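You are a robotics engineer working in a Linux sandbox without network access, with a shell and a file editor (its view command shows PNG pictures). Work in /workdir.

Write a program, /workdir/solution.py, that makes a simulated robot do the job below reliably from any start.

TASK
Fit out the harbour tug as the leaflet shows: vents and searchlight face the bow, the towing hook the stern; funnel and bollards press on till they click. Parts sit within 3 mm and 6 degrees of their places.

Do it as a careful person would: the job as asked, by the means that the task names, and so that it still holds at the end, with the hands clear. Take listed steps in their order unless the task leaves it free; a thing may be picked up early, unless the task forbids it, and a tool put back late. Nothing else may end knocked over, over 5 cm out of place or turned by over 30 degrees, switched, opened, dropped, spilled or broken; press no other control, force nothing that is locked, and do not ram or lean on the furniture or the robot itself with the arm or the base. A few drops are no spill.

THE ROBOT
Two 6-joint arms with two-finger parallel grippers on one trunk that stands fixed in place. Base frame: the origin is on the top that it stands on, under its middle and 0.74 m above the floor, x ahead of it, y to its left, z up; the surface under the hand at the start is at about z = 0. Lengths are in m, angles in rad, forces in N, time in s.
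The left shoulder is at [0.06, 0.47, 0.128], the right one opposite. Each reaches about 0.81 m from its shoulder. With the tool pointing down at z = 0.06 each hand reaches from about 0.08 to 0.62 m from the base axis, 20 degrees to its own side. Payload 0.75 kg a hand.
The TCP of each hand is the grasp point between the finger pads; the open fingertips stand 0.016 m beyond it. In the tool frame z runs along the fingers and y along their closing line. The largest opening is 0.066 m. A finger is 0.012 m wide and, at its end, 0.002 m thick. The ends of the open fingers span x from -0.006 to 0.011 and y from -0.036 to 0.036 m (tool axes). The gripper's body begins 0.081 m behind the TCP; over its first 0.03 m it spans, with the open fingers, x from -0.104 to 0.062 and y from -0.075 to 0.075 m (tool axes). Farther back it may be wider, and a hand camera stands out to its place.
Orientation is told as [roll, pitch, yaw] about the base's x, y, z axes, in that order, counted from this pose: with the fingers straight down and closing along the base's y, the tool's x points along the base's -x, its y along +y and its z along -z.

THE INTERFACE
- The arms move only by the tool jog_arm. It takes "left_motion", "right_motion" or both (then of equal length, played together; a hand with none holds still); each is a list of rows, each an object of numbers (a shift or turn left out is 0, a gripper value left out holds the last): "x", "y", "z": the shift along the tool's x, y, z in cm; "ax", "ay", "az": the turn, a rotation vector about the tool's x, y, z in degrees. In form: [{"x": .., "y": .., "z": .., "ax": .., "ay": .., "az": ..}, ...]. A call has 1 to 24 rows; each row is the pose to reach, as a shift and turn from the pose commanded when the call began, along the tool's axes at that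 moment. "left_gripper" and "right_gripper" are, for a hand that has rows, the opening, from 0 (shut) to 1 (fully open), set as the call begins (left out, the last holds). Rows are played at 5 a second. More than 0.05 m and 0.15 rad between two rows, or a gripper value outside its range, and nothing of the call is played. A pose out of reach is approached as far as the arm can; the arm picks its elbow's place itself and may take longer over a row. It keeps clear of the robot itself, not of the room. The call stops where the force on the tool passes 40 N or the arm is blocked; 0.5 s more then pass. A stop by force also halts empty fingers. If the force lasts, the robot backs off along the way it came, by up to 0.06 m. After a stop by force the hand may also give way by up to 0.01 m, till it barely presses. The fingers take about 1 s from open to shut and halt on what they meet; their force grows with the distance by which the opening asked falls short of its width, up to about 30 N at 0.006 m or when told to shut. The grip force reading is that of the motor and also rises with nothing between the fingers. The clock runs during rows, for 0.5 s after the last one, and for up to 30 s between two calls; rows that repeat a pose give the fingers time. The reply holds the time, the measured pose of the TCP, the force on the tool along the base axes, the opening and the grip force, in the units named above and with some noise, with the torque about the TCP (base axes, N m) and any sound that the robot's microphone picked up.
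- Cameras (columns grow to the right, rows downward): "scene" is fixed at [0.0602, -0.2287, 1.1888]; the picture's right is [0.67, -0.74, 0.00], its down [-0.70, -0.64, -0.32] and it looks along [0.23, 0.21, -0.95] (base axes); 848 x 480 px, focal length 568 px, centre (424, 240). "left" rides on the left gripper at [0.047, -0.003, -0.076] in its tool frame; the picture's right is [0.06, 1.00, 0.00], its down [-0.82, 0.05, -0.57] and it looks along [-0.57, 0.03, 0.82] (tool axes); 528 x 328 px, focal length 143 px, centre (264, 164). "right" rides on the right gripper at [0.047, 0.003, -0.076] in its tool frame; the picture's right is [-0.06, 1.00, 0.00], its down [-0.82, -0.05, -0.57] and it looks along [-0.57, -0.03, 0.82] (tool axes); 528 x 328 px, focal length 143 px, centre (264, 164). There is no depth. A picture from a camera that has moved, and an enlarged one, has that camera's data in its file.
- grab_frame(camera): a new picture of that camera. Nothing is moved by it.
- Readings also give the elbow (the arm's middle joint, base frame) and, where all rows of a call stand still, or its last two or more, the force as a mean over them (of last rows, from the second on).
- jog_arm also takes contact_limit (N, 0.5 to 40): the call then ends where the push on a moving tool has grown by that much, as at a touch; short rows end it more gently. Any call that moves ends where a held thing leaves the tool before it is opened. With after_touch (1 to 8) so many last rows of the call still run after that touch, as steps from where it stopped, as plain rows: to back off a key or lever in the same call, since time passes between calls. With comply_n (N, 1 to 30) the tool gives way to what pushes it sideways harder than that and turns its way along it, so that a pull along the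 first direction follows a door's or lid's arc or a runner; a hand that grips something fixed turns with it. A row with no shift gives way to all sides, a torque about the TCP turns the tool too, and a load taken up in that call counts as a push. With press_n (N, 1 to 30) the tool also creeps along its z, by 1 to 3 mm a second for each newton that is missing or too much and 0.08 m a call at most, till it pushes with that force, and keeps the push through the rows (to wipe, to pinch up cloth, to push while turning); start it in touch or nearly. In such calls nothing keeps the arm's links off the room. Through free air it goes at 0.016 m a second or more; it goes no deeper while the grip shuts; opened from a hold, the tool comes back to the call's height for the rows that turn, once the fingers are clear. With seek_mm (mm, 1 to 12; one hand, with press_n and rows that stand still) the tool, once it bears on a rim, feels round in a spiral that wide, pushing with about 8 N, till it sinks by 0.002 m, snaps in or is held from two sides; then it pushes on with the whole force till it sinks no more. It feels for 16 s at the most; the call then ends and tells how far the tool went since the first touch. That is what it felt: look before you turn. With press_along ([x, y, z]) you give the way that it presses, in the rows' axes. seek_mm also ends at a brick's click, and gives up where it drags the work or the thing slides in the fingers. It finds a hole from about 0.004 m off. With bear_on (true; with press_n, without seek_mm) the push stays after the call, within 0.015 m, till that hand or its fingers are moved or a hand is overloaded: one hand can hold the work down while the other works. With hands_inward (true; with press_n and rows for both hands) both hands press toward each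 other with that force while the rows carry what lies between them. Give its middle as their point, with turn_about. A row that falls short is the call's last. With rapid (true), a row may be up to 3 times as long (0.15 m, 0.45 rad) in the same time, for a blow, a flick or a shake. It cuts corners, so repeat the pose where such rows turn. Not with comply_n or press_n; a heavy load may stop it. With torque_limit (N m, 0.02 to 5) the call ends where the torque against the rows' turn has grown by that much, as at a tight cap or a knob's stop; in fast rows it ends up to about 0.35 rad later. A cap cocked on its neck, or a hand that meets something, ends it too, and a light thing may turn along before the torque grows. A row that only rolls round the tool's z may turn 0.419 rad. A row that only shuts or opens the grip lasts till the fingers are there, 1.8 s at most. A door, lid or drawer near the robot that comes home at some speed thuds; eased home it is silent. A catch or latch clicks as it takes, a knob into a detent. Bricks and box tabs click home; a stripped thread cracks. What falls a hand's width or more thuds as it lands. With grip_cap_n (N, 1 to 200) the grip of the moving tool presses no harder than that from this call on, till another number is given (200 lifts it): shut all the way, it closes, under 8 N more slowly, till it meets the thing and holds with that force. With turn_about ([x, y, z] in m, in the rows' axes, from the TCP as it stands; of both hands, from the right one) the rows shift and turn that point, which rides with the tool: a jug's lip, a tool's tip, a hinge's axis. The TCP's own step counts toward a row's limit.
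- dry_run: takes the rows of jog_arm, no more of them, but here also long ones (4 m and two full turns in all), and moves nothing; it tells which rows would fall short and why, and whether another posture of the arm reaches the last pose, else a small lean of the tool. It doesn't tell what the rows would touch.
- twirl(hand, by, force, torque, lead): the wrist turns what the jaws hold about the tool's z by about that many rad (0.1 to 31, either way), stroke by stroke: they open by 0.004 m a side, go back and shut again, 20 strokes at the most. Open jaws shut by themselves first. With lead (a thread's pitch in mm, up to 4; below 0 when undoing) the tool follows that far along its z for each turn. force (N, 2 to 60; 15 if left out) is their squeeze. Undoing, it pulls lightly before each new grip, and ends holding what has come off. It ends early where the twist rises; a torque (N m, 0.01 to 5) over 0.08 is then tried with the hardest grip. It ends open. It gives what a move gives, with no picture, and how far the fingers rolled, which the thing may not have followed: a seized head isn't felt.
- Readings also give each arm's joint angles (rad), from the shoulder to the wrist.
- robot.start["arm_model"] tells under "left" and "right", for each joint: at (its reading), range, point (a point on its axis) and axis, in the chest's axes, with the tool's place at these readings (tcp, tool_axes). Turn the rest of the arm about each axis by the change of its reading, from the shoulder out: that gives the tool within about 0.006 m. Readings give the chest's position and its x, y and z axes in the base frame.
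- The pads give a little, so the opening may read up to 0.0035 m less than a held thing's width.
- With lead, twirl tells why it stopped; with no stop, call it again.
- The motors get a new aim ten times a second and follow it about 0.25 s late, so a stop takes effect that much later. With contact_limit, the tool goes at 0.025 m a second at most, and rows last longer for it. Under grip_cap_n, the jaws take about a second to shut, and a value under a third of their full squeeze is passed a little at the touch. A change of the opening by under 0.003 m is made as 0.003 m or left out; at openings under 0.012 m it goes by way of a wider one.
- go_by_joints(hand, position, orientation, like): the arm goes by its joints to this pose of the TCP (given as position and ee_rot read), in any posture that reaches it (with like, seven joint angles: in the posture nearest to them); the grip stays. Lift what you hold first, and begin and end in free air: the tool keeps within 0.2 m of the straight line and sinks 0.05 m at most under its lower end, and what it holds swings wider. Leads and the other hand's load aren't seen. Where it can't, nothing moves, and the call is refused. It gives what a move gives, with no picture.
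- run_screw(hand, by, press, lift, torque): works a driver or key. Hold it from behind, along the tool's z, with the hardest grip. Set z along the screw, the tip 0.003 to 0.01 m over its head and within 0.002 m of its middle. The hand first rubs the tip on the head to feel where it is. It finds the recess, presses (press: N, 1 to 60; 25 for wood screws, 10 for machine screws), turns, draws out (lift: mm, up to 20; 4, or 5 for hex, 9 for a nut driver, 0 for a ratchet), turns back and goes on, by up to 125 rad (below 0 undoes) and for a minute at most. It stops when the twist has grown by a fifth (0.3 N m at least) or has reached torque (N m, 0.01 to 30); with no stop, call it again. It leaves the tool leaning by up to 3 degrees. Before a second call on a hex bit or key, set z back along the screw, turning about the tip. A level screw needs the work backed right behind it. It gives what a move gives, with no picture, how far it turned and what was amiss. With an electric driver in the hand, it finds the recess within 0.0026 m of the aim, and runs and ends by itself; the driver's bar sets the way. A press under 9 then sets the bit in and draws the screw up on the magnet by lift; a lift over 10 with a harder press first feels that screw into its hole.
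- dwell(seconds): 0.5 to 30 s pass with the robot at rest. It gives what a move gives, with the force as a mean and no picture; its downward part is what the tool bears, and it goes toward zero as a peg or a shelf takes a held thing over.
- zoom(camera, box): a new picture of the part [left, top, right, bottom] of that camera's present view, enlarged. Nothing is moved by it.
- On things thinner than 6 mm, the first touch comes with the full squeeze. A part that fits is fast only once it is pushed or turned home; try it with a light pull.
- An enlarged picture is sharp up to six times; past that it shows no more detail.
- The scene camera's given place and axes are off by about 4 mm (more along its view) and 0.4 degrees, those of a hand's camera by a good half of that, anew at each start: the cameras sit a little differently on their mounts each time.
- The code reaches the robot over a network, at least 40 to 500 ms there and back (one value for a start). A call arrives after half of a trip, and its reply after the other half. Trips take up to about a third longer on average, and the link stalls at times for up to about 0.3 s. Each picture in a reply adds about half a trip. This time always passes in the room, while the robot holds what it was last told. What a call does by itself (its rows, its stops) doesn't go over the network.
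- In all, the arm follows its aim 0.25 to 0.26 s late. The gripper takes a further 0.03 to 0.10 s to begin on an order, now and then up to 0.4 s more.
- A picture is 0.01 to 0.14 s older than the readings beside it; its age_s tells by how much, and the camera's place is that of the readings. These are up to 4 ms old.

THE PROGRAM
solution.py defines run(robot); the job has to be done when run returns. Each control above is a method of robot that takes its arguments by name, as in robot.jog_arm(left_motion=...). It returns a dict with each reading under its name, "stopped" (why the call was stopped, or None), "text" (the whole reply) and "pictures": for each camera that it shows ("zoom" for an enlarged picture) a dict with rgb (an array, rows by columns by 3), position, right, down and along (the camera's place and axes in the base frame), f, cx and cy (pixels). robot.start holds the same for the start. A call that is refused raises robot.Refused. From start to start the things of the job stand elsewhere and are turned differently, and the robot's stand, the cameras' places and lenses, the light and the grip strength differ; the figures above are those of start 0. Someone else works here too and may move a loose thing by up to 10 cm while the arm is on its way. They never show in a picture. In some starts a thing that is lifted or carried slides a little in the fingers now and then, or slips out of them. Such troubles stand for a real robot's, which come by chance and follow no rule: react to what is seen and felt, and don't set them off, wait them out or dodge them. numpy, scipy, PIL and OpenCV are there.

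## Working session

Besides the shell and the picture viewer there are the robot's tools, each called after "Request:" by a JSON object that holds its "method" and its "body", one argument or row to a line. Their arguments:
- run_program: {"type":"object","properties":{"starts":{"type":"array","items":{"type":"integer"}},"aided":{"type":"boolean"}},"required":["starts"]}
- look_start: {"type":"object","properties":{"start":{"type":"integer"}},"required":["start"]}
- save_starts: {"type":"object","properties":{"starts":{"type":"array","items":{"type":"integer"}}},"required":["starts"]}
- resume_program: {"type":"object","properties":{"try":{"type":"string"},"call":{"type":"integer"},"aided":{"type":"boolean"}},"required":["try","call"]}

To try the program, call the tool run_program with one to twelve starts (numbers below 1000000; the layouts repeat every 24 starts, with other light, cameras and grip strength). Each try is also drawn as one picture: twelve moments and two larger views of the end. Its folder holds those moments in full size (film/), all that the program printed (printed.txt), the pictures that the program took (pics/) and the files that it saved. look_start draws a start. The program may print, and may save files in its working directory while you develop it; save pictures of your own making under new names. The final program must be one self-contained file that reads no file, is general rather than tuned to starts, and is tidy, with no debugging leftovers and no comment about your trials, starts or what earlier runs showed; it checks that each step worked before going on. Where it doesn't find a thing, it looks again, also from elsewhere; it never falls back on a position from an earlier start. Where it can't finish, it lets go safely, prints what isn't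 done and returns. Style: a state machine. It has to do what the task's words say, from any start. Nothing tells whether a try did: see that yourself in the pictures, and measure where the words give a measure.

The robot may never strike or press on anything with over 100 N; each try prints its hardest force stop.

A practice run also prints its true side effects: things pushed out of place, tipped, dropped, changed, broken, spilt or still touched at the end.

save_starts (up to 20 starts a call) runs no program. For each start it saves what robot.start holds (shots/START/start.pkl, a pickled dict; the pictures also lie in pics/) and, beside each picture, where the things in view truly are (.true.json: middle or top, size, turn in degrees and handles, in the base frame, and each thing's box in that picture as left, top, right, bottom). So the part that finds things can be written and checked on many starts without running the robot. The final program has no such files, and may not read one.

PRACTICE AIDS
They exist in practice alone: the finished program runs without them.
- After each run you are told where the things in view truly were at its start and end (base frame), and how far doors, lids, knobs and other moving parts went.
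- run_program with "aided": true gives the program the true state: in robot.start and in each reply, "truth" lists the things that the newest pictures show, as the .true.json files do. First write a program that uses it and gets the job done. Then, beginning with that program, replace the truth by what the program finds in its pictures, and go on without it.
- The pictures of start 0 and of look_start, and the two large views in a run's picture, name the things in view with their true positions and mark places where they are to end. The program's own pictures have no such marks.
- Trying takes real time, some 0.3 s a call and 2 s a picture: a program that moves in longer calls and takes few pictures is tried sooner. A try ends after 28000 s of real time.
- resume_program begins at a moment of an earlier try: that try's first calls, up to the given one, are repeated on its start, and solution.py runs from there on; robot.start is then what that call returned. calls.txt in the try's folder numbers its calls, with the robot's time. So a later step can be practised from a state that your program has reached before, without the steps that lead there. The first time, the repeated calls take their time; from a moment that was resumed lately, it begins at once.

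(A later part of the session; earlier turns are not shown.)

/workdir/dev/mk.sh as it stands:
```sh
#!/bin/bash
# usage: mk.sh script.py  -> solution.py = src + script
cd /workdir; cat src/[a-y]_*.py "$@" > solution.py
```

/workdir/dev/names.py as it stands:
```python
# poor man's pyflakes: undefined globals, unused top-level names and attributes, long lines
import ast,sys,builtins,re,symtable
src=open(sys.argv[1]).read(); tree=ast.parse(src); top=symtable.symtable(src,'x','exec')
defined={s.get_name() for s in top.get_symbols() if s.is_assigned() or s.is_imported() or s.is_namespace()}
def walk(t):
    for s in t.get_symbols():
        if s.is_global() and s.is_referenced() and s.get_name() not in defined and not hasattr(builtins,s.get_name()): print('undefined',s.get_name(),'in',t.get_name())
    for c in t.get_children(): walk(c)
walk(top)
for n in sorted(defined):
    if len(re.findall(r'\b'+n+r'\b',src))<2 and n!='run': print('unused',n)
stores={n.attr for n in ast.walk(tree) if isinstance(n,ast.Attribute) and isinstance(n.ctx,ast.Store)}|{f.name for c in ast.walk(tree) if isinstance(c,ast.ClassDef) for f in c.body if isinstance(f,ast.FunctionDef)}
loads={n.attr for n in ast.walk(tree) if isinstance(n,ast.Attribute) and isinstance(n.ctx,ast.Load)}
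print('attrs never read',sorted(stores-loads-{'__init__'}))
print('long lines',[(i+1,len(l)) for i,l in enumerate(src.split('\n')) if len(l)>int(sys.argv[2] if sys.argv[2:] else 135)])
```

```bash
cd /workdir && dev/mk.sh && python3 dev/names.py solution.py; python3 -m pyflakes solution.py 2>/dev/null; wc -l solution.py; grep -n "open(\|import \|print(\|INJ\|log(" solution.py | head -30; rm -rf /tmp/src_059; cp -r src /tmp/src_059; cp solution.py /tmp/solution_059.py; md5sum solution.py; df -h /workdir | tail -1
```

```text
attrs never read []
long lines []
3233 solution.py
9:import itertools
10:import re
12:import cv2
13:import numpy as np
14:from scipy.spatial import ConvexHull, cKDTree
15:from scipy.spatial.transform import Rotation
1447:        tint = np.log(plan / np.median(plan[plan.min(2) > 2], 0))
1711:        tint = np.log((self.view.image + 10) / (self.grey() + 10))
2495:            yield slide, -1.5 * np.log(np.exp(-costs / EASY_COST).mean())
3219:            print("Not fitted: " + ", ".join(undone))
3221:            print("In place, but not heard to click: " + ", ".join(unheard))
3223:            print("The tug is fitted out.")
a8403468470a7ded829c845df08f2c3d  solution.py
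/dev/vda        252G   29G   53G  36% /
```

Request:
{"method": "run_program", "body": {
  "starts": [2076,2077,2078,2079,2080,2081,2082,2083,2084,2085,2086,2087]
}}

```text
start 2076: the program ran to its end; ended at 1299 s after 860 calls; force stops 0; side effects: none; picture: runs/059_start2076/film.png
truly, at the start (base frame, m): ballast weight middle [0.15, -0.06, 0.011], turned 86.0 degrees; drive motor middle [0.472, -0.003, 0.014], turned 143.0 degrees; battery pack middle [0.415, -0.286, 0.013], turned 146.0 degrees; radio receiver middle [0.263, -0.214, 0.011], turned 18.0 degrees; engine casing middle [0.356, 0.339, 0.023], turned -25.0 degrees; cowl vent middle [0.184, 0.289, 0.021], turned -29.0 degrees; cowl vent middle [0.224, -0.023, 0.021], turned 135.0 degrees; deckhouse middle [0.509, -0.144, 0.025], turned -26.0 degrees; wheelhouse middle [0.25, -0.296, 0.02], turned 176.0 degrees; wheelhouse roof middle [0.423, -0.423, 0.01], turned 172.0 degrees; tug searchlight middle [0.309, -0.249, 0.013], turned 8.0 degrees; mast middle [0.234, -0.096, 0.065], turned -9.0 degrees; anchor winch middle [0.111, -0.237, 0.015], turned -59.0 degrees; towing post middle [0.193, 0.226, 0.014], turned -131.0 degrees; lifeboat middle [0.291, 0.185, 0.013], turned -28.0 degrees; funnel middle [0.507, 0.178, 0.016], turned -147.0 degrees
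truly, at the end (base frame, m): ballast weight middle [0.37, -0.012, 0.075], turned 90.0 degrees; drive motor middle [0.37, 0.03, 0.078], turned -90.0 degrees; engine casing middle [0.37, 0.009, 0.087], turned -90.0 degrees; cowl vent middle [0.388, 0.032, 0.121], turned -90.0 degrees; cowl vent middle [0.352, 0.032, 0.121], turned -90.0 degrees; deckhouse middle [0.37, -0.093, 0.089], turned -90.0 degrees; wheelhouse middle [0.37, -0.109, 0.126], turned -90.0 degrees; wheelhouse roof middle [0.369, -0.11, 0.15], turned -90.0 degrees; tug searchlight middle [0.37, -0.111, 0.164], turned -90.0 degrees; mast middle [0.37, -0.16, 0.143], turned -90.0 degrees; anchor winch middle [0.37, -0.205, 0.093], turned -90.0 degrees; towing post middle [0.37, 0.074, 0.092], turned -90.0 degrees; lifeboat middle [0.37, 0.125, 0.091], turned -90.0 degrees; funnel middle [0.37, -0.011, 0.131], turned -156.0 degrees; deck bollard middle [0.333, 0.115, 0.089], turned 174.0 degrees; deck bollard middle [0.41, -0.172, 0.089], turned 110.0 degrees
The tug is fitted out.

start 2077: the program ran to its end; ended at 1265 s after 1005 calls; force stops 0; side effects: none; picture: runs/059_start2077/film.png
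truly, at the start (base frame, m): ballast weight middle [0.036, -0.264, 0.011], turned 150.0 degrees; drive motor middle [0.228, 0.075, 0.014], turned 138.0 degrees; battery pack middle [0.49, -0.204, 0.013], turned -177.0 degrees; radio receiver middle [0.273, -0.529, 0.011], turned 19.0 degrees; engine casing middle [0.125, 0.115, 0.023], turned 74.0 degrees; cowl vent middle [0.32, 0.263, 0.021], turned -172.0 degrees; cowl vent middle [0.171, -0.15, 0.021], turned 101.0 degrees; deckhouse middle [0.426, -0.503, 0.025], turned 112.0 degrees; wheelhouse middle [0.049, -0.166, 0.02], turned 93.0 degrees; wheelhouse roof middle [0.522, -0.285, 0.01], turned -169.0 degrees; tug searchlight middle [0.191, -0.215, 0.013], turned 15.0 degrees; mast middle [0.534, -0.407, 0.065], turned -162.0 degrees; anchor winch middle [0.178, -0.387, 0.015], turned -17.0 degrees; towing post middle [0.518, 0.095, 0.014], turned -146.0 degrees; lifeboat middle [0.478, 0.041, 0.013], turned -5.0 degrees; funnel middle [0.288, 0.008, 0.016], turned -101.0 degrees
truly, at the end (base frame, m): ballast weight middle [0.37, -0.113, 0.075], turned -90.0 degrees; engine casing middle [0.37, -0.091, 0.087], turned -90.0 degrees; cowl vent middle [0.351, -0.068, 0.121], turned -90.0 degrees; cowl vent middle [0.388, -0.068, 0.121], turned -90.0 degrees; deckhouse middle [0.37, -0.193, 0.089], turned -90.0 degrees; wheelhouse middle [0.37, -0.208, 0.126], turned -91.0 degrees; wheelhouse roof middle [0.37, -0.209, 0.15], turned -90.0 degrees; tug searchlight middle [0.369, -0.209, 0.164], turned -90.0 degrees; mast middle [0.37, -0.26, 0.143], turned 90.0 degrees; anchor winch middle [0.37, -0.305, 0.093], turned -90.0 degrees; towing post middle [0.37, -0.026, 0.092], turned -89.0 degrees;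 lifeboat middle [0.37, 0.025, 0.091], turned -90.0 degrees; funnel middle [0.37, -0.111, 0.131], turned -79.0 degrees; deck bollard middle [0.41, -0.272, 0.089], turned 131.0 degrees; deck bollard middle [0.407, 0.015, 0.089], turned 170.0 degrees; deck bollard middle [0.333, 0.015, 0.089], turned -27.0 degrees
The tug is fitted out.

start 2078: the program ran to its end; ended at 1450 s after 838 calls; force stops 0; side effects: none; picture: runs/059_start2078/film.png
truly, at the start (base frame, m): ballast weight middle [0.245, 0.342, 0.011], turned 33.0 degrees; drive motor middle [0.247, 0.157, 0.014], turned 3.0 degrees; battery pack middle [0.295, -0.201, 0.013], turned 86.0 degrees; radio receiver middle [0.15, -0.05, 0.011], turned 81.0 degrees; engine casing middle [0.121, 0.302, 0.023], turned 97.0 degrees; cowl vent middle [0.441, 0.233, 0.021], turned 131.0 degrees; cowl vent middle [0.15, 0.183, 0.021], turned 39.0 degrees; deckhouse middle [0.273, -0.337, 0.025], turned 89.0 degrees; wheelhouse middle [0.26, 0.057, 0.02], turned -132.0 degrees; wheelhouse roof middle [0.64, -0.238, 0.01], turned -129.0 degrees; tug searchlight middle [0.086, -0.081, 0.013], turned -22.0 degrees; mast middle [0.472, -0.3, 0.065], turned -97.0 degrees; anchor winch middle [0.0, -0.207, 0.015], turned -63.0 degrees; towing post middle [0.314, 0.249, 0.014], turned 126.0 degrees; lifeboat middle [0.484, 0.125, 0.013], turned 97.0 degrees; funnel middle [0.476, -0.121, 0.016], turned -165.0 degrees
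truly, at the end (base frame, m): ballast weight middle [0.37, -0.012, 0.075], turned 90.0 degrees; drive motor middle [0.37, 0.03, 0.078], turned -90.0 degrees; engine casing middle [0.37, 0.009, 0.087], turned -90.0 degrees; cowl vent middle [0.389, 0.032, 0.121], turned -90.0 degrees; cowl vent middle [0.352, 0.032, 0.121], turned -90.0 degrees; deckhouse middle [0.37, -0.093, 0.089], turned -90.0 degrees; wheelhouse middle [0.37, -0.108, 0.126], turned -91.0 degrees; wheelhouse roof middle [0.37, -0.108, 0.15], turned -91.0 degrees; tug searchlight middle [0.37, -0.109, 0.164], turned -91.0 degrees; mast middle [0.37, -0.16, 0.143], turned 90.0 degrees; anchor winch middle [0.37, -0.205, 0.093], turned -90.0 degrees; towing post middle [0.37, 0.074, 0.092], turned -90.0 degrees; lifeboat middle [0.37, 0.125, 0.091], turned -90.0 degrees; funnel middle [0.37, -0.011, 0.131], turned -140.0 degrees; deck bollard middle [0.41, -0.172, 0.089], turned -154.0 degrees; deck bollard middle [0.33, -0.172, 0.089], turned -28.0 degrees
The tug is fitted out.

start 2079: the program ran to its end; ended at 1702 s after 989 calls; force stops 0; side effects: none; picture: runs/059_start2079/film.png
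truly, at the start (base frame, m): ballast weight middle [0.247, 0.3, 0.011], turned -18.0 degrees; drive motor middle [0.048, 0.079, 0.014], turned 48.0 degrees; battery pack middle [0.253, 0.201, 0.013], turned 167.0 degrees; radio receiver middle [0.255, -0.31, 0.011], turned 92.0 degrees; engine casing middle [0.451, 0.073, 0.023], turned 102.0 degrees; cowl vent middle [0.433, 0.21, 0.021], turned 167.0 degrees; cowl vent middle [0.18, 0.286, 0.021], turned 90.0 degrees; deckhouse middle [0.325, -0.278, 0.025], turned 82.0 degrees; wheelhouse middle [0.045, -0.247, 0.02], turned 7.0 degrees; wheelhouse roof middle [0.199, -0.214, 0.01], turned -113.0 degrees; tug searchlight middle [0.13, -0.215, 0.013], turned 177.0 degrees; mast middle [0.17, -0.315, 0.065], turned -129.0 degrees; anchor winch middle [0.379, -0.377, 0.015], turned -104.0 degrees; towing post middle [0.167, 0.245, 0.014], turned 111.0 degrees; lifeboat middle [0.443, 0.261, 0.013], turned -177.0 degrees; funnel middle [0.165, 0.045, 0.016], turned 63.0 degrees
truly, at the end (base frame, m): ballast weight middle [0.32, 0.038, 0.075], turned -90.0 degrees; drive motor middle [0.32, 0.08, 0.078], turned 90.0 degrees; battery pack middle [0.32, -0.021, 0.077], turned 90.0 degrees; radio receiver middle [0.32, -0.064, 0.075], turned 90.0 degrees; engine casing middle [0.32, 0.058, 0.087], turned -90.0 degrees; cowl vent middle [0.338, 0.081, 0.121], turned -90.0 degrees; cowl vent middle [0.302, 0.081, 0.121], turned -90.0 degrees; deckhouse middle [0.319, -0.043, 0.089], turned -90.0 degrees; wheelhouse middle [0.32, -0.059, 0.126], turned -90.0 degrees; wheelhouse roof middle [0.32, -0.058, 0.15], turned 90.0 degrees; tug searchlight middle [0.32, -0.059, 0.164], turned -91.0 degrees; mast middle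 [0.32, -0.11, 0.143], turned 90.0 degrees; anchor winch middle [0.32, -0.155, 0.093], turned -90.0 degrees; towing post middle [0.32, 0.124, 0.092], turned -90.0 degrees; lifeboat middle [0.32, 0.175, 0.091], turned 90.0 degrees; funnel middle [0.32, 0.038, 0.131], turned -177.0 degrees
The tug is fitted out.

start 2080: the program ran to its end; ended at 1036 s after 802 calls; force stops 0; side effects: none; picture: runs/059_start2080/film.png
truly, at the start (base frame, m): ballast weight middle [0.213, -0.066, 0.011], turned 11.0 degrees; drive motor middle [0.07, 0.15, 0.014], turned -20.0 degrees; battery pack middle [0.208, -0.202, 0.013], turned -18.0 degrees; radio receiver middle [0.208, 0.003, 0.011], turned 96.0 degrees; engine casing middle [0.335, 0.217, 0.023], turned -76.0 degrees; cowl vent middle [0.139, -0.132, 0.021], turned 123.0 degrees; cowl vent middle [0.459, 0.073, 0.021], turned -116.0 degrees; deckhouse middle [0.064, -0.225, 0.025], turned 154.0 degrees; wheelhouse middle [0.167, -0.287, 0.02], turned 126.0 degrees; wheelhouse roof middle [0.452, -0.144, 0.01], turned 15.0 degrees; tug searchlight middle [0.362, -0.392, 0.013], turned 49.0 degrees; mast middle [0.383, -0.328, 0.065], turned 67.0 degrees; anchor winch middle [0.093, -0.076, 0.015], turned -15.0 degrees; towing post middle [0.082, 0.031, 0.014], turned 9.0 degrees; lifeboat middle [0.204, 0.154, 0.013], turned -170.0 degrees; funnel middle [0.426, -0.054, 0.016], turned 118.0 degrees
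truly, at the end (base frame, m): ballast weight middle [0.32, -0.013, 0.075], turned -90.0 degrees; drive motor middle [0.32, 0.03, 0.078], turned 90.0 degrees; radio receiver middle [0.32, -0.114, 0.075], turned 90.0 degrees; engine casing middle [0.32, 0.008, 0.087], turned -90.0 degrees; cowl vent middle [0.302, 0.032, 0.121], turned -90.0 degrees; cowl vent middle [0.337, 0.032, 0.121], turned -90.0 degrees; deckhouse middle [0.32, -0.093, 0.089], turned -90.0 degrees; wheelhouse middle [0.321, -0.109, 0.126], turned 90.0 degrees; wheelhouse roof middle [0.321, -0.109, 0.15], turned 90.0 degrees; tug searchlight middle [0.321, -0.109, 0.164], turned -91.0 degrees; mast middle [0.32, -0.16, 0.143], turned -91.0 degrees; anchor winch middle [0.32, -0.205, 0.093], turned 90.0 degrees; towing post middle [0.32, 0.074, 0.092], turned -90.0 degrees; lifeboat middle [0.32, 0.125, 0.091], turned 90.0 degrees; funnel middle [0.319, -0.012, 0.131], turned -176.0 degrees; deck bollard middle [0.357, 0.115, 0.089], turned -161.0 degrees
The tug is fitted out.

start 2081: the program ran to its end; ended at 1035 s after 843 calls; force stops 0; side effects: none; picture: runs/059_start2081/film.png
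truly, at the start (base frame, m): ballast weight middle [0.194, -0.03, 0.011], turned -23.0 degrees; drive motor middle [0.1, 0.251, 0.014], turned -112.0 degrees; battery pack middle [0.451, -0.162, 0.013], turned -31.0 degrees; radio receiver middle [0.472, 0.028, 0.011], turned 78.0 degrees; engine casing middle [0.355, 0.265, 0.023], turned -74.0 degrees; cowl vent middle [0.408, 0.4, 0.021], turned 107.0 degrees; cowl vent middle [0.27, 0.264, 0.021], turned 155.0 degrees; deckhouse middle [0.462, -0.353, 0.025], turned -30.0 degrees; wheelhouse middle [0.158, -0.227, 0.02], turned 121.0 degrees; wheelhouse roof middle [0.141, -0.334, 0.01], turned 29.0 degrees; tug searchlight middle [0.448, -0.113, 0.013], turned 72.0 degrees; mast middle [0.249, -0.225, 0.065], turned 8.0 degrees; anchor winch middle [0.131, -0.132, 0.015], turned 171.0 degrees; towing post middle [0.477, -0.037, 0.014], turned 166.0 degrees; lifeboat middle [0.135, 0.336, 0.013], turned -154.0 degrees; funnel middle [0.438, 0.148, 0.016], turned -103.0 degrees
truly, at the end (base frame, m): ballast weight middle [0.32, 0.037, 0.075], turned 90.0 degrees; drive motor middle [0.32, 0.079, 0.078], turned 90.0 degrees; engine casing middle [0.32, 0.058, 0.087], turned -90.0 degrees; cowl vent middle [0.302, 0.081, 0.121], turned -91.0 degrees; cowl vent middle [0.338, 0.081, 0.121], turned -90.0 degrees; deckhouse middle [0.319, -0.043, 0.089], turned -90.0 degrees; wheelhouse middle [0.319, -0.058, 0.126], turned -90.0 degrees; wheelhouse roof middle [0.32, -0.058, 0.15], turned -90.0 degrees; tug searchlight middle [0.32, -0.058, 0.164], turned -90.0 degrees; mast middle [0.32, -0.11, 0.143], turned 90.0 degrees; anchor winch middle [0.32, -0.155, 0.093], turned -90.0 degrees; towing post middle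 [0.32, 0.124, 0.092], turned -90.0 degrees; lifeboat middle [0.32, 0.175, 0.091], turned -90.0 degrees; funnel middle [0.32, 0.038, 0.131], turned -153.0 degrees; deck bollard middle [0.28, -0.122, 0.089], turned -14.0 degrees; deck bollard middle [0.36, -0.122, 0.089], turned -174.0 degrees
The tug is fitted out.

start 2082: the program ran to its end; ended at 1237 s after 1044 calls; force stops 0; side effects: none; picture: runs/059_start2082/film.png
truly, at the start (base frame, m): ballast weight middle [0.14, 0.196, 0.011], turned -38.0 degrees; drive motor middle [0.256, 0.298, 0.014], turned -126.0 degrees; battery pack middle [0.51, 0.081, 0.013], turned -62.0 degrees; radio receiver middle [0.258, -0.041, 0.011], turned 31.0 degrees; engine casing middle [0.355, 0.314, 0.023], turned -21.0 degrees; cowl vent middle [0.258, 0.021, 0.021], turned 70.0 degrees; cowl vent middle [0.241, 0.438, 0.021], turned 165.0 degrees; deckhouse middle [0.16, -0.121, 0.025], turned -15.0 degrees; wheelhouse middle [0.261, 0.146, 0.02], turned -179.0 degrees; wheelhouse roof middle [0.252, -0.268, 0.01], turned 75.0 degrees; tug searchlight middle [0.221, 0.012, 0.013], turned -75.0 degrees; mast middle [0.113, -0.202, 0.065], turned 23.0 degrees; anchor winch middle [0.28, -0.137, 0.015], turned 121.0 degrees; towing post middle [0.198, 0.35, 0.014], turned -72.0 degrees; lifeboat middle [0.057, 0.333, 0.013], turned 156.0 degrees; funnel middle [0.5, 0.31, 0.016], turned 128.0 degrees
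truly, at the end (base frame, m): drive motor middle [0.37, 0.13, 0.078], turned 90.0 degrees; battery pack middle [0.37, 0.029, 0.077], turned -90.0 degrees; engine casing middle [0.369, 0.109, 0.087], turned -90.0 degrees; cowl vent middle [0.351, 0.132, 0.121], turned -90.0 degrees; cowl vent middle [0.388, 0.133, 0.121], turned -90.0 degrees; deckhouse middle [0.369, 0.007, 0.089], turned -90.0 degrees; wheelhouse middle [0.369, -0.009, 0.126], turned 90.0 degrees; wheelhouse roof middle [0.369, -0.009, 0.15], turned -90.0 degrees; tug searchlight middle [0.369, -0.01, 0.164], turned -90.0 degrees; mast middle [0.37, -0.06, 0.143], turned 90.0 degrees; anchor winch middle [0.37, -0.105, 0.093], turned -90.0 degrees; towing post middle [0.37, 0.174, 0.092], turned -90.0 degrees; lifeboat middle [0.37, 0.225, 0.091], turned -90.0 degrees; funnel middle [0.369, 0.089, 0.131], turned 115.0 degrees; deck bollard middle [0.407, 0.215, 0.089], turned 164.0 degrees; deck bollard middle [0.333, 0.215, 0.089], turned 41.0 degrees
The tug is fitted out.

start 2083: the program ran to its end; ended at 1279 s after 903 calls; force stops 0; side effects: none; picture: runs/059_start2083/film.png
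truly, at the start (base frame, m): ballast weight middle [0.391, 0.193, 0.011], turned 6.0 degrees; drive motor middle [0.158, -0.062, 0.014], turned 167.0 degrees; battery pack middle [0.196, -0.192, 0.013], turned 5.0 degrees; radio receiver middle [0.118, -0.139, 0.011], turned 135.0 degrees; engine casing middle [0.23, 0.36, 0.023], turned -165.0 degrees; cowl vent middle [0.225, 0.229, 0.021], turned -43.0 degrees; cowl vent middle [0.442, 0.264, 0.021], turned 156.0 degrees; deckhouse middle [0.36, -0.476, 0.025], turned 96.0 degrees; wheelhouse middle [0.276, -0.473, 0.02], turned 18.0 degrees; wheelhouse roof middle [0.256, -0.066, 0.01], turned 132.0 degrees; tug searchlight middle [0.209, 0.026, 0.013], turned -115.0 degrees; mast middle [0.255, -0.359, 0.065], turned -122.0 degrees; anchor winch middle [0.201, -0.287, 0.015], turned -88.0 degrees; towing post middle [0.186, 0.122, 0.014], turned -62.0 degrees; lifeboat middle [0.492, -0.009, 0.013], turned 20.0 degrees; funnel middle [0.372, 0.306, 0.016], turned 57.0 degrees
truly, at the end (base frame, m): ballast weight middle [0.37, -0.012, 0.075], turned 90.0 degrees; battery pack middle [0.37, -0.072, 0.077], turned -90.0 degrees; radio receiver middle [0.37, -0.114, 0.075], turned 90.0 degrees; engine casing middle [0.371, 0.008, 0.087], turned -90.0 degrees; cowl vent middle [0.389, 0.031, 0.121], turned -90.0 degrees; cowl vent middle [0.353, 0.031, 0.121], turned -90.0 degrees; deckhouse middle [0.37, -0.093, 0.089], turned -90.0 degrees; wheelhouse middle [0.37, -0.109, 0.126], turned -90.0 degrees; wheelhouse roof middle [0.37, -0.109, 0.15], turned -91.0 degrees; tug searchlight middle [0.37, -0.109, 0.164], turned -91.0 degrees; mast middle [0.37, -0.16, 0.143], turned 90.0 degrees; anchor winch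 middle [0.37, -0.205, 0.093], turned 90.0 degrees; towing post middle [0.37, 0.074, 0.092], turned -89.0 degrees; lifeboat middle [0.37, 0.125, 0.091], turned -90.0 degrees; funnel middle [0.371, -0.012, 0.131], turned 155.0 degrees; deck bollard middle [0.33, -0.172, 0.089], turned -37.0 degrees
The tug is fitted out.

start 2084: the program ran to its end; ended at 1103 s after 840 calls; force stops 0; side effects: none; picture: runs/059_start2084/film.png
truly, at the start (base frame, m): ballast weight middle [0.216, -0.062, 0.011], turned -172.0 degrees; drive motor middle [0.512, 0.156, 0.014], turned 160.0 degrees; battery pack middle [0.301, -0.152, 0.013], turned -3.0 degrees; radio receiver middle [0.256, 0.123, 0.011], turned 127.0 degrees; engine casing middle [0.388, 0.439, 0.023], turned 82.0 degrees; cowl vent middle [0.332, 0.264, 0.021], turned -149.0 degrees; cowl vent middle [0.085, 0.008, 0.021], turned -108.0 degrees; deckhouse middle [0.542, -0.308, 0.025], turned -46.0 degrees; wheelhouse middle [0.197, -0.334, 0.02], turned -142.0 degrees; wheelhouse roof middle [0.26, 0.029, 0.01], turned 105.0 degrees; tug searchlight middle [0.518, -0.197, 0.013], turned 23.0 degrees; mast middle [0.413, -0.33, 0.065], turned -73.0 degrees; anchor winch middle [0.03, -0.125, 0.015], turned -81.0 degrees; towing post middle [0.235, 0.441, 0.014], turned 10.0 degrees; lifeboat middle [0.557, 0.279, 0.013], turned -133.0 degrees; funnel middle [0.267, 0.225, 0.016], turned 8.0 degrees
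truly, at the end (base frame, m): drive motor middle [0.37, 0.13, 0.078], turned -90.0 degrees; engine casing middle [0.37, 0.109, 0.087], turned -90.0 degrees; cowl vent middle [0.352, 0.132, 0.121], turned -90.0 degrees; cowl vent middle [0.388, 0.132, 0.121], turned -90.0 degrees; deckhouse middle [0.37, 0.007, 0.089], turned -90.0 degrees; wheelhouse middle [0.37, -0.009, 0.126], turned 90.0 degrees; wheelhouse roof middle [0.37, -0.009, 0.15], turned 90.0 degrees; tug searchlight middle [0.371, -0.009, 0.164], turned -90.0 degrees; mast middle [0.37, -0.06, 0.143], turned -90.0 degrees; anchor winch middle [0.37, -0.105, 0.093], turned -90.0 degrees; towing post middle [0.37, 0.174, 0.092], turned -90.0 degrees; lifeboat middle [0.37, 0.225, 0.091], turned 90.0 degrees; funnel middle [0.37, 0.089, 0.131], turned 178.0 degrees; deck bollard middle [0.33, -0.072, 0.089], turned 17.0 degrees; deck bollard middle [0.407, 0.215, 0.089], turned -177.0 degrees; deck bollard middle [0.333, 0.215, 0.089], turned 163.0 degrees
The tug is fitted out.

start 2085: the program ran to its end; ended at 1271 s after 934 calls; force stops 0; side effects: none; picture: runs/059_start2085/film.png
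truly, at the start (base frame, m): ballast weight middle [0.181, 0.107, 0.011], turned 39.0 degrees; drive motor middle [0.466, 0.267, 0.014], turned 175.0 degrees; battery pack middle [0.506, -0.098, 0.013], turned -120.0 degrees; radio receiver middle [0.227, -0.015, 0.011], turned 16.0 degrees; engine casing middle [0.332, 0.342, 0.023], turned -40.0 degrees; cowl vent middle [0.055, 0.23, 0.021], turned -136.0 degrees; cowl vent middle [0.223, 0.354, 0.021], turned -167.0 degrees; deckhouse middle [0.058, -0.254, 0.025], turned -179.0 degrees; wheelhouse middle [0.271, -0.125, 0.02], turned -80.0 degrees; wheelhouse roof middle [0.538, -0.252, 0.01], turned -162.0 degrees; tug searchlight middle [0.269, -0.26, 0.013], turned -74.0 degrees; mast middle [0.527, 0.078, 0.065], turned -34.0 degrees; anchor winch middle [0.36, -0.29, 0.015], turned 27.0 degrees; towing post middle [0.131, 0.191, 0.014], turned -139.0 degrees; lifeboat middle [0.558, 0.382, 0.013], turned 33.0 degrees; funnel middle [0.275, 0.1, 0.016], turned -94.0 degrees
truly, at the end (base frame, m): engine casing middle [0.37, 0.109, 0.087], turned -90.0 degrees; cowl vent middle [0.388, 0.132, 0.121], turned -90.0 degrees; cowl vent middle [0.353, 0.132, 0.121], turned -90.0 degrees; deckhouse middle [0.369, 0.007, 0.089], turned -90.0 degrees; wheelhouse middle [0.369, -0.009, 0.126], turned -90.0 degrees; wheelhouse roof middle [0.369, -0.009, 0.15], turned -90.0 degrees; tug searchlight middle [0.369, -0.01, 0.164], turned -90.0 degrees; mast middle [0.37, -0.06, 0.143], turned -91.0 degrees; anchor winch middle [0.37, -0.105, 0.093], turned -90.0 degrees; towing post middle [0.37, 0.174, 0.092], turned -88.0 degrees; lifeboat middle [0.37, 0.225, 0.091], turned -90.0 degrees; funnel middle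 [0.37, 0.089, 0.131], turned 71.0 degrees; deck bollard middle [0.41, -0.072, 0.089], turned -150.0 degrees; deck bollard middle [0.33, -0.072, 0.089], turned 43.0 degrees; deck bollard middle [0.407, 0.215, 0.089], turned 161.0 degrees; deck bollard middle [0.333, 0.215, 0.089], turned 176.0 degrees
The tug is fitted out.

start 2086: the program ran to its end; ended at 1263 s after 845 calls; force stops 0; side effects: none; picture: runs/059_start2086/film.png
truly, at the start (base frame, m): ballast weight middle [0.342, 0.27, 0.011], turned 122.0 degrees; drive motor middle [0.273, -0.01, 0.014], turned 177.0 degrees; battery pack middle [0.091, -0.245, 0.013], turned 52.0 degrees; radio receiver middle [0.205, -0.154, 0.011], turned 60.0 degrees; engine casing middle [0.349, 0.41, 0.023], turned 98.0 degrees; cowl vent middle [0.282, 0.287, 0.021], turned 173.0 degrees; cowl vent middle [0.293, 0.107, 0.021], turned -68.0 degrees; deckhouse middle [0.594, -0.337, 0.025], turned 15.0 degrees; wheelhouse middle [0.189, -0.094, 0.02], turned 83.0 degrees; wheelhouse roof middle [0.353, -0.314, 0.01], turned 84.0 degrees; tug searchlight middle [0.05, -0.303, 0.013], turned -167.0 degrees; mast middle [0.467, -0.171, 0.065], turned -13.0 degrees; anchor winch middle [0.332, -0.245, 0.015], turned -122.0 degrees; towing post middle [0.204, 0.154, 0.014], turned -82.0 degrees; lifeboat middle [0.472, 0.3, 0.013], turned 79.0 degrees; funnel middle [0.475, 0.155, 0.016], turned 67.0 degrees
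truly, at the end (base frame, m): ballast weight middle [0.37, 0.038, 0.075], turned -90.0 degrees; drive motor middle [0.37, 0.079, 0.078], turned -90.0 degrees; battery pack middle [0.37, -0.021, 0.077], turned -90.0 degrees; radio receiver middle [0.37, -0.063, 0.075], turned -90.0 degrees; engine casing middle [0.37, 0.059, 0.087], turned -90.0 degrees; cowl vent middle [0.388, 0.082, 0.121], turned -90.0 degrees; cowl vent middle [0.352, 0.082, 0.121], turned -90.0 degrees; deckhouse middle [0.371, -0.042, 0.089], turned -90.0 degrees; wheelhouse middle [0.371, -0.058, 0.126], turned -90.0 degrees; wheelhouse roof middle [0.37, -0.059, 0.15], turned 90.0 degrees; tug searchlight middle [0.37, -0.06, 0.164], turned -90.0 degrees; mast middle [0.37, -0.11, 0.143], turned 90.0 degrees; anchor winch middle [0.37, -0.155, 0.093], turned 90.0 degrees; towing post middle [0.37, 0.124, 0.092], turned -90.0 degrees; lifeboat middle [0.37, 0.175, 0.091], turned -90.0 degrees; funnel middle [0.37, 0.039, 0.131], turned -149.0 degrees
The tug is fitted out.

start 2087: the program ran to its end; ended at 1374 s after 992 calls; force stops 0; side effects: none; picture: runs/059_start2087/film.png
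truly, at the start (base frame, m): ballast weight middle [0.396, 0.364, 0.011], turned 72.0 degrees; drive motor middle [0.203, 0.385, 0.014], turned 116.0 degrees; battery pack middle [0.368, -0.314, 0.013], turned 116.0 degrees; radio receiver middle [0.236, 0.139, 0.011], turned 42.0 degrees; engine casing middle [0.308, 0.493, 0.023], turned -174.0 degrees; cowl vent middle [0.147, 0.195, 0.021], turned 139.0 degrees; cowl vent middle [0.279, 0.095, 0.021], turned -63.0 degrees; deckhouse middle [0.563, -0.254, 0.025], turned -176.0 degrees; wheelhouse middle [0.169, -0.131, 0.02], turned -32.0 degrees; wheelhouse roof middle [0.491, -0.01, 0.01], turned 97.0 degrees; tug searchlight middle [0.229, -0.14, 0.013], turned 63.0 degrees; mast middle [0.472, -0.157, 0.065], turned -146.0 degrees; anchor winch middle [0.334, -0.261, 0.015], turned -121.0 degrees; lifeboat middle [0.457, 0.166, 0.013], turned -74.0 degrees; funnel middle [0.164, 0.104, 0.016], turned 1.0 degrees; deck bollard middle [0.263, 0.224, 0.008], turned -117.0 degrees
truly, at the end (base frame, m): ballast weight middle [0.37, 0.137, 0.075], turned 90.0 degrees; drive motor middle [0.37, 0.18, 0.078], turned -90.0 degrees; battery pack middle [0.37, 0.078, 0.077], turned 90.0 degrees; engine casing middle [0.37, 0.159, 0.087], turned -90.0 degrees; cowl vent middle [0.388, 0.182, 0.121], turned -90.0 degrees; cowl vent middle [0.352, 0.182, 0.121], turned -90.0 degrees; deckhouse middle [0.369, 0.057, 0.089], turned -90.0 degrees; wheelhouse middle [0.37, 0.041, 0.126], turned 90.0 degrees; wheelhouse roof middle [0.37, 0.041, 0.15], turned 90.0 degrees; tug searchlight middle [0.369, 0.04, 0.164], turned -90.0 degrees; mast middle [0.37, -0.01, 0.143], turned -90.0 degrees; anchor winch middle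 [0.37, -0.055, 0.093], turned -90.0 degrees; towing post middle [0.37, 0.224, 0.092], turned -90.0 degrees; lifeboat middle [0.37, 0.275, 0.091], turned 90.0 degrees; funnel middle [0.37, 0.139, 0.131], turned -163.0 degrees; deck bollard middle [0.41, -0.022, 0.089], turned -175.0 degrees
The tug is fitted out.
```

```bash
cd /workdir; md5sum solution.py; ls runs/059_start2076 runs/059_start2076/film; head -5 runs/059_start2076/calls.txt; for d in runs/059_start20*; do echo "$d dwell: $(grep -c dwell $d/calls.txt)"; grep dwell $d/calls.txt | cut -c1-160; done
```

```text
a8403468470a7ded829c845df08f2c3d  solution.py
runs/059_start2076:
calls.txt
film
film.png
pics
printed.txt
solution.py

runs/059_start2076/film:
00_0s.png
01_43s.png
02_75s.png
03_127s.png
04_205s.png
05_315s.png
06_440s.png
07_604s.png
08_754s.png
09_938s.png
10_1105s.png
11_1299s.png
1 1.2 s go_by_joints
2 2.3 s go_by_joints
3 5.7 s jog_arm
4 8.3 s jog_arm
5 8.6 s grab_frame
runs/059_start2076 dwell: 0
runs/059_start2077 dwell: 2
154 169.6 s dwell
261 292.3 s dwell
runs/059_start2078 dwell: 0
runs/059_start2079 dwell: 2
107 167.8 s dwell
334 592.0 s dwell
runs/059_start2080 dwell: 0
runs/059_start2081 dwell: 0
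runs/059_start2082 dwell: 0
runs/059_start2083 dwell: 2
230 319.7 s dwell
745 1063.4 s dwell
runs/059_start2084 dwell: 0
runs/059_start2085 dwell: 0
runs/059_start2086 dwell: 0
runs/059_start2087 dwell: 0
```

View /workdir/runs/059_start2079/film.png

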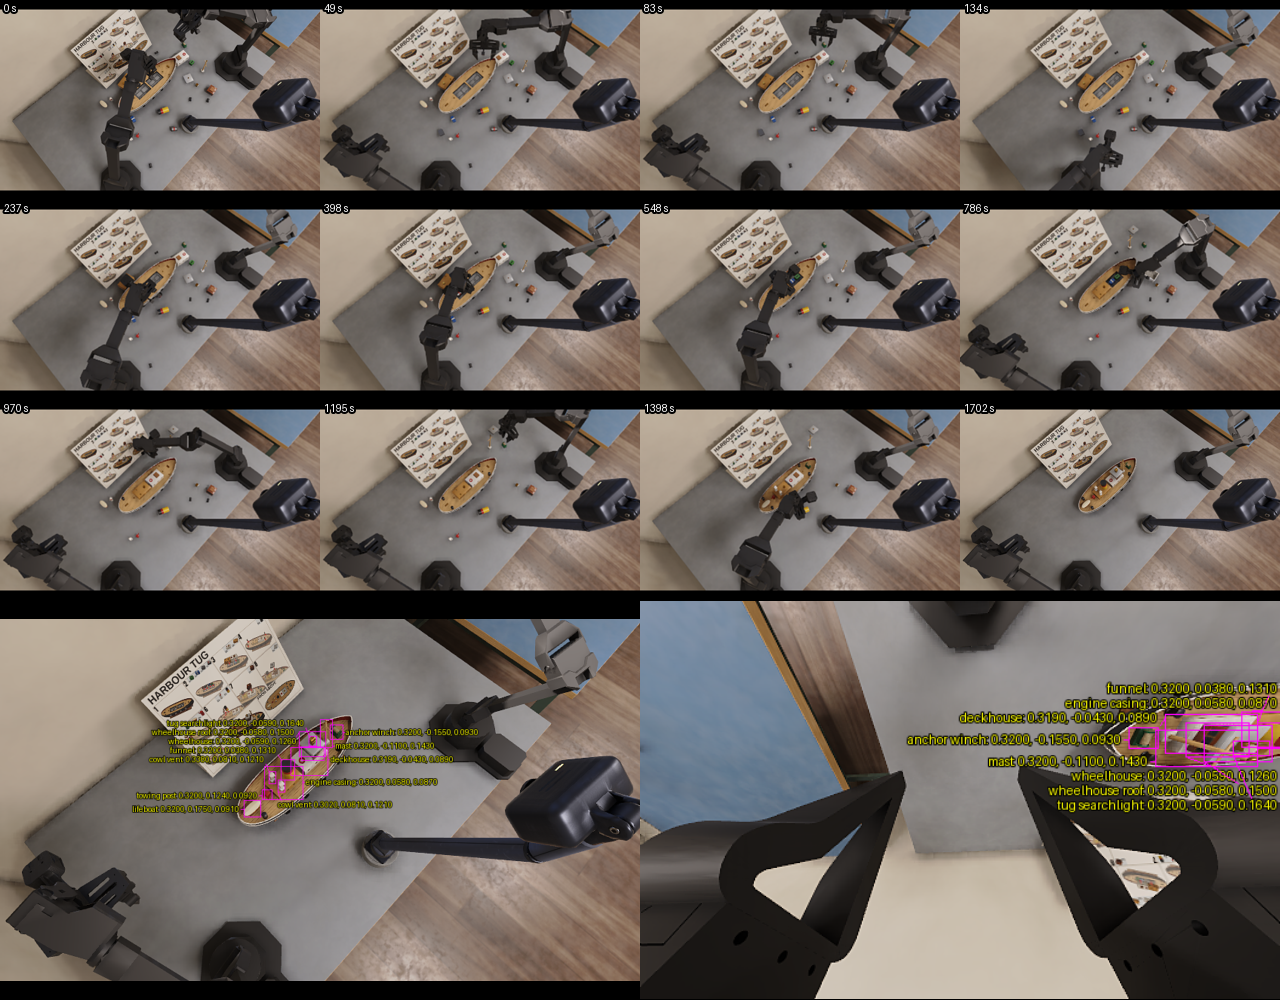

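```bash
cd /workdir && cat > /tmp/m.py <<'EOF'
import glob, cv2, numpy as np
tiles=[];wide=[]
for d in sorted(glob.glob('runs/059_start20*')):
    f=sorted(glob.glob(d+'/film/11_*'))[0]
    im=cv2.imread(f)
    h,w=im.shape[:2]
    c=im[int(h*0.17):int(h*0.70), int(w*0.24):int(w*0.60)]
    c=cv2.resize(c,(480,400),interpolation=cv2.INTER_CUBIC)
    cv2.putText(c,d[-4:],(5,390),0,0.7,(0,255,255),2)
    tiles.append(c)
    s=cv2.resize(im,(480,272),interpolation=cv2.INTER_AREA); cv2.putText(s,d[-4:],(5,20),0,0.6,(0,255,255),2); wide.append(s)
print(im.shape)
cv2.imwrite('t_end.png',np.vstack([np.hstack(tiles[i:i+4]) for i in (0,4,8)]))
cv2.imwrite('t_endw.png',np.vstack([np.hstack(wide[i:i+4]) for i in (0,4,8)]))
EOF
python3 /tmp/m.py; for s in 2077 2079 2083; do echo == $s; grep -B3 -A8 dwell runs/059_start$s/calls.txt | cut -c1-150; done; cat dev/pp.py; ls runs/059_start2077/pics | head -5; ls runs/059_start2077/pics | wc -l
```

```text
(400, 640, 3)
== 2077
151 165.1 s jog_arm
152 166.1 s jog_arm
153 168.0 s jog_arm
154 169.6 s dwell
155 170.4 s go_by_joints
156 171.7 s jog_arm
157 172.5 s go_by_joints
158 175.5 s jog_arm
159 175.8 s zoom
160 175.9 s grab_frame
161 176.1 s zoom
162 177.5 s zoom
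--
258 288.3 s jog_arm
259 289.5 s jog_arm
260 290.7 s jog_arm
261 292.3 s dwell
262 293.7 s jog_arm
263 294.6 s go_by_joints
264 295.5 s go_by_joints
265 298.5 s jog_arm
266 298.6 s grab_frame
267 298.7 s zoom
268 299.9 s zoom
269 301.2 s zoom
== 2079
104 160.9 s jog_arm
105 162.2 s jog_arm
106 166.0 s jog_arm
107 167.8 s dwell
108 169.5 s jog_arm
109 170.5 s go_by_joints
110 171.7 s go_by_joints
111 174.9 s jog_arm
112 175.3 s grab_frame
113 175.8 s zoom
114 176.4 s zoom
115 178.2 s zoom
--
331 586.3 s jog_arm
332 587.6 s jog_arm
333 590.1 s jog_arm
334 592.0 s dwell
335 593.1 s go_by_joints
336 594.8 s jog_arm
337 595.9 s go_by_joints
338 599.1 s jog_arm
339 599.4 s zoom
340 601.5 s grab_frame
341 602.0 s zoom
342 608.3 s zoom
== 2083
227 310.3 s jog_arm
228 315.4 s jog_arm
229 318.0 s jog_arm
230 319.7 s dwell
231 320.8 s go_by_joints
232 322.3 s jog_arm
233 323.2 s go_by_joints
234 326.8 s jog_arm
235 327.0 s zoom
236 327.4 s grab_frame
237 327.7 s zoom
238 328.8 s zoom
--
742 1059.4 s jog_arm
743 1060.6 s jog_arm
744 1061.7 s jog_arm
745 1063.4 s dwell
746 1064.4 s go_by_joints
747 1065.7 s jog_arm
748 1066.7 s go_by_joints
749 1070.7 s jog_arm
750 1070.9 s grab_frame
751 1071.2 s zoom
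752 1072.2 s zoom
753 1073.8 s jog_arm
import sys,glob,cv2,numpy as np,os
run=sys.argv[1]; ims=[]; W=int(os.environ.get('W',420)); C=int(os.environ.get('C',3))
for n in sys.argv[2:]:
    f=glob.glob(f'runs/{run}/pics/{int(n):03d}_*.png')
    if not f: print('none',n); continue
    im=cv2.imread(f[0]); im=cv2.resize(im,(W,int(W*328/528))); cv2.putText(im,os.path.basename(f[0])[:-4],(3,14),0,.5,(0,255,255),1); ims.append(im)
while len(ims)%C: ims.append(ims[0]*0)
cv2.imwrite('t1.png',np.vstack([np.hstack(ims[i:i+C]) for i in range(0,len(ims),C)]))
000_left.json
000_left.png
000_right.json
000_right.png
000_scene.json
738
```

View /workdir/t_end.png

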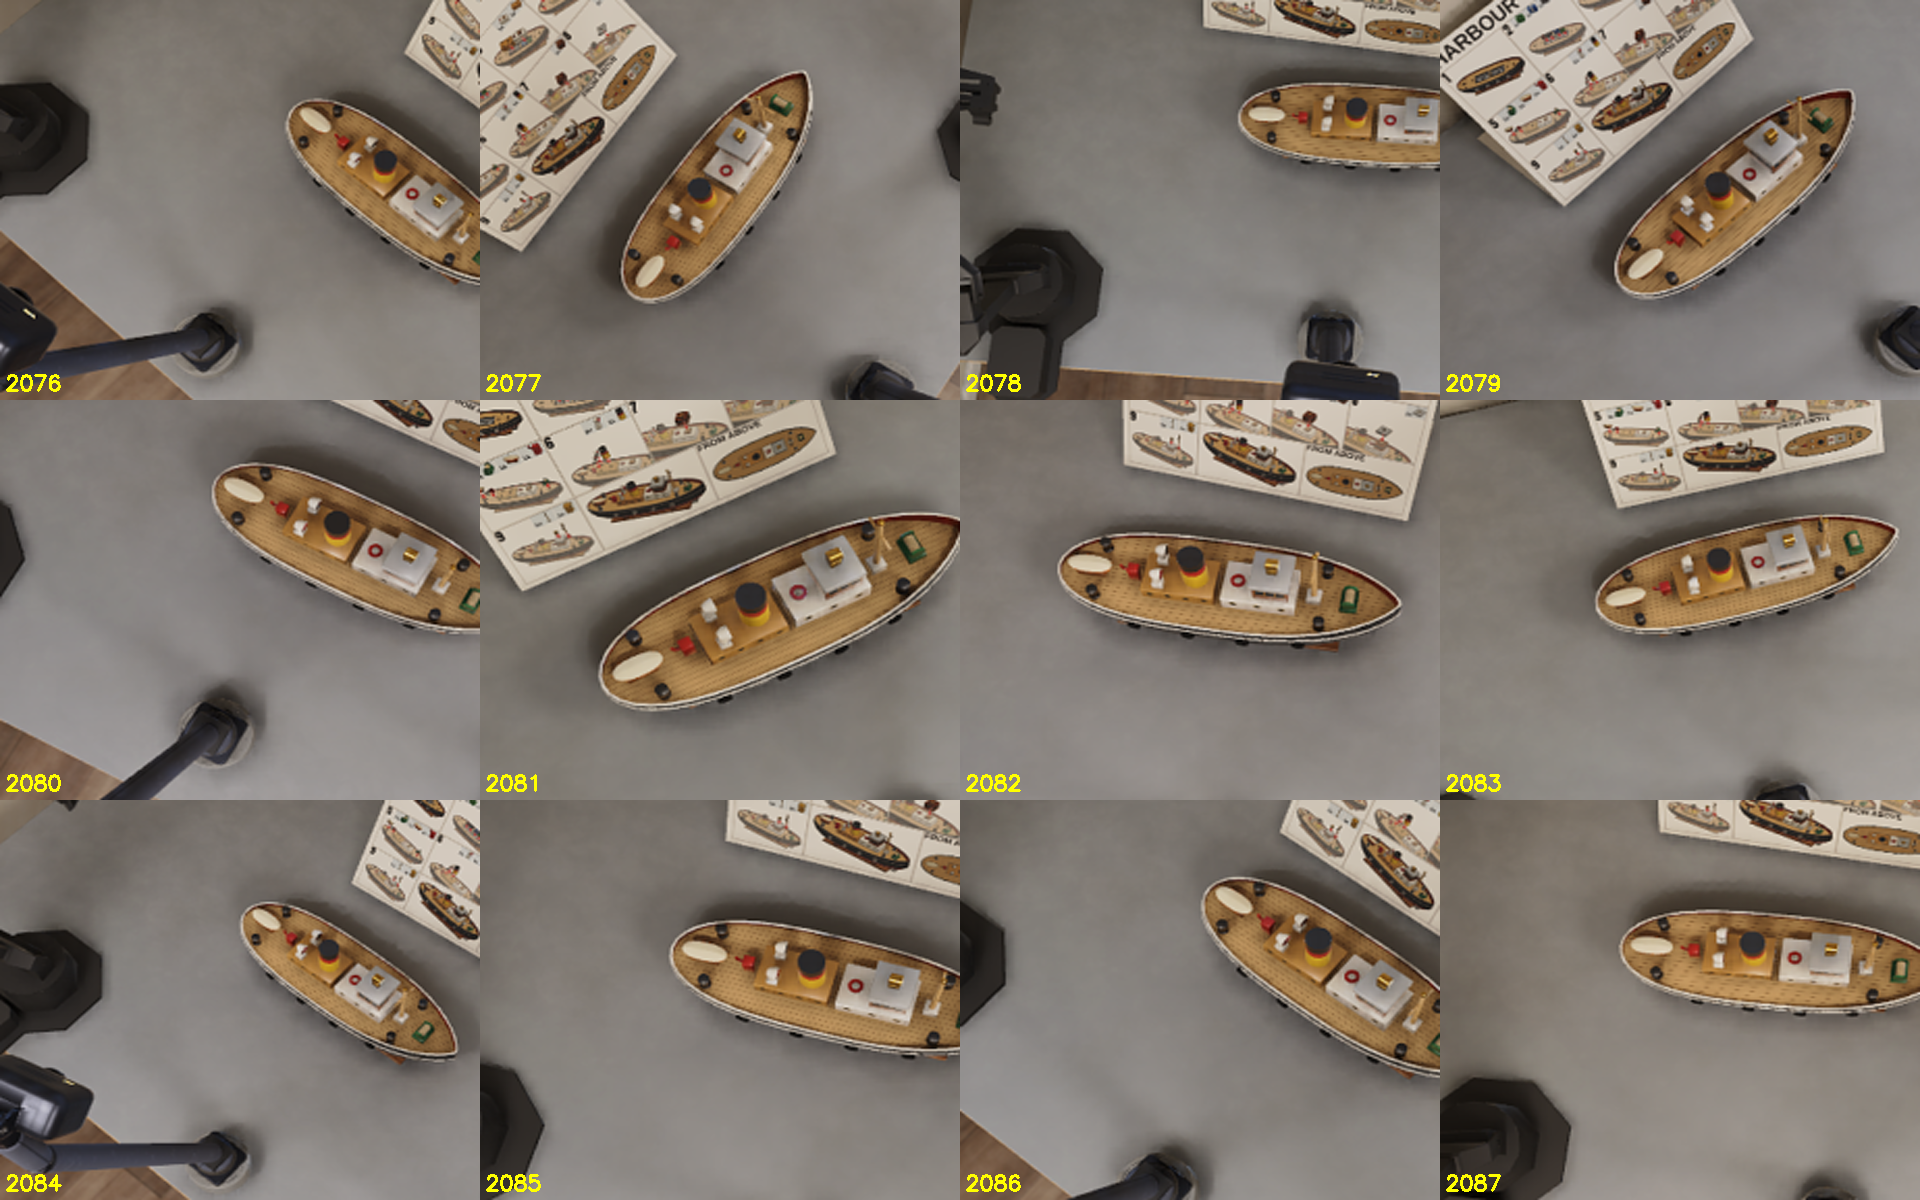

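```bash
cd /workdir && cat > /tmp/m.py <<'EOF'
import glob, cv2, numpy as np, os
tiles=[]
for s in (2076,2078,2080,2085,2086,2087):
    im=cv2.imread(sorted(glob.glob(f'runs/059_start{s}/film/11_*'))[0])
    c=im[70:262, 250:480]
    c=cv2.resize(c,(480,400),interpolation=cv2.INTER_CUBIC)
    cv2.putText(c,str(s),(5,390),0,0.7,(0,255,255),2)
    tiles.append(c)
cv2.imwrite('t_end2.png',np.vstack([np.hstack(tiles[i:i+3]) for i in (0,3)]))
rows=[]
for s in (2077,2079,2083):
    d=f'runs/059_start{s}'
    n=0
    for line in open(d+'/calls.txt'):
        w=line.split()
        if w[-1] in('zoom','grab_frame'): n+=1
        if w[-1]=='dwell':
            row=[]
            for k in (n,n+1,n+2,n+3):
                f=glob.glob(f'{d}/pics/{k:03d}_*.png')
                im=cv2.resize(cv2.imread(f[0]),(360,224)) if f else np.zeros((224,360,3),np.uint8)
                cv2.putText(im,f'{s} {k} '+('before' if k==n else 'after'),(3,14),0,.5,(0,255,255),1); row.append(im)
            rows.append(np.hstack(row))
    print(s,n,len(glob.glob(d+'/pics/*.png')))
cv2.imwrite('t_slips.png',np.vstack(rows))
EOF
python3 /tmp/m.py
```

```text
2077 366 369
2079 342 345
2083 339 342
```

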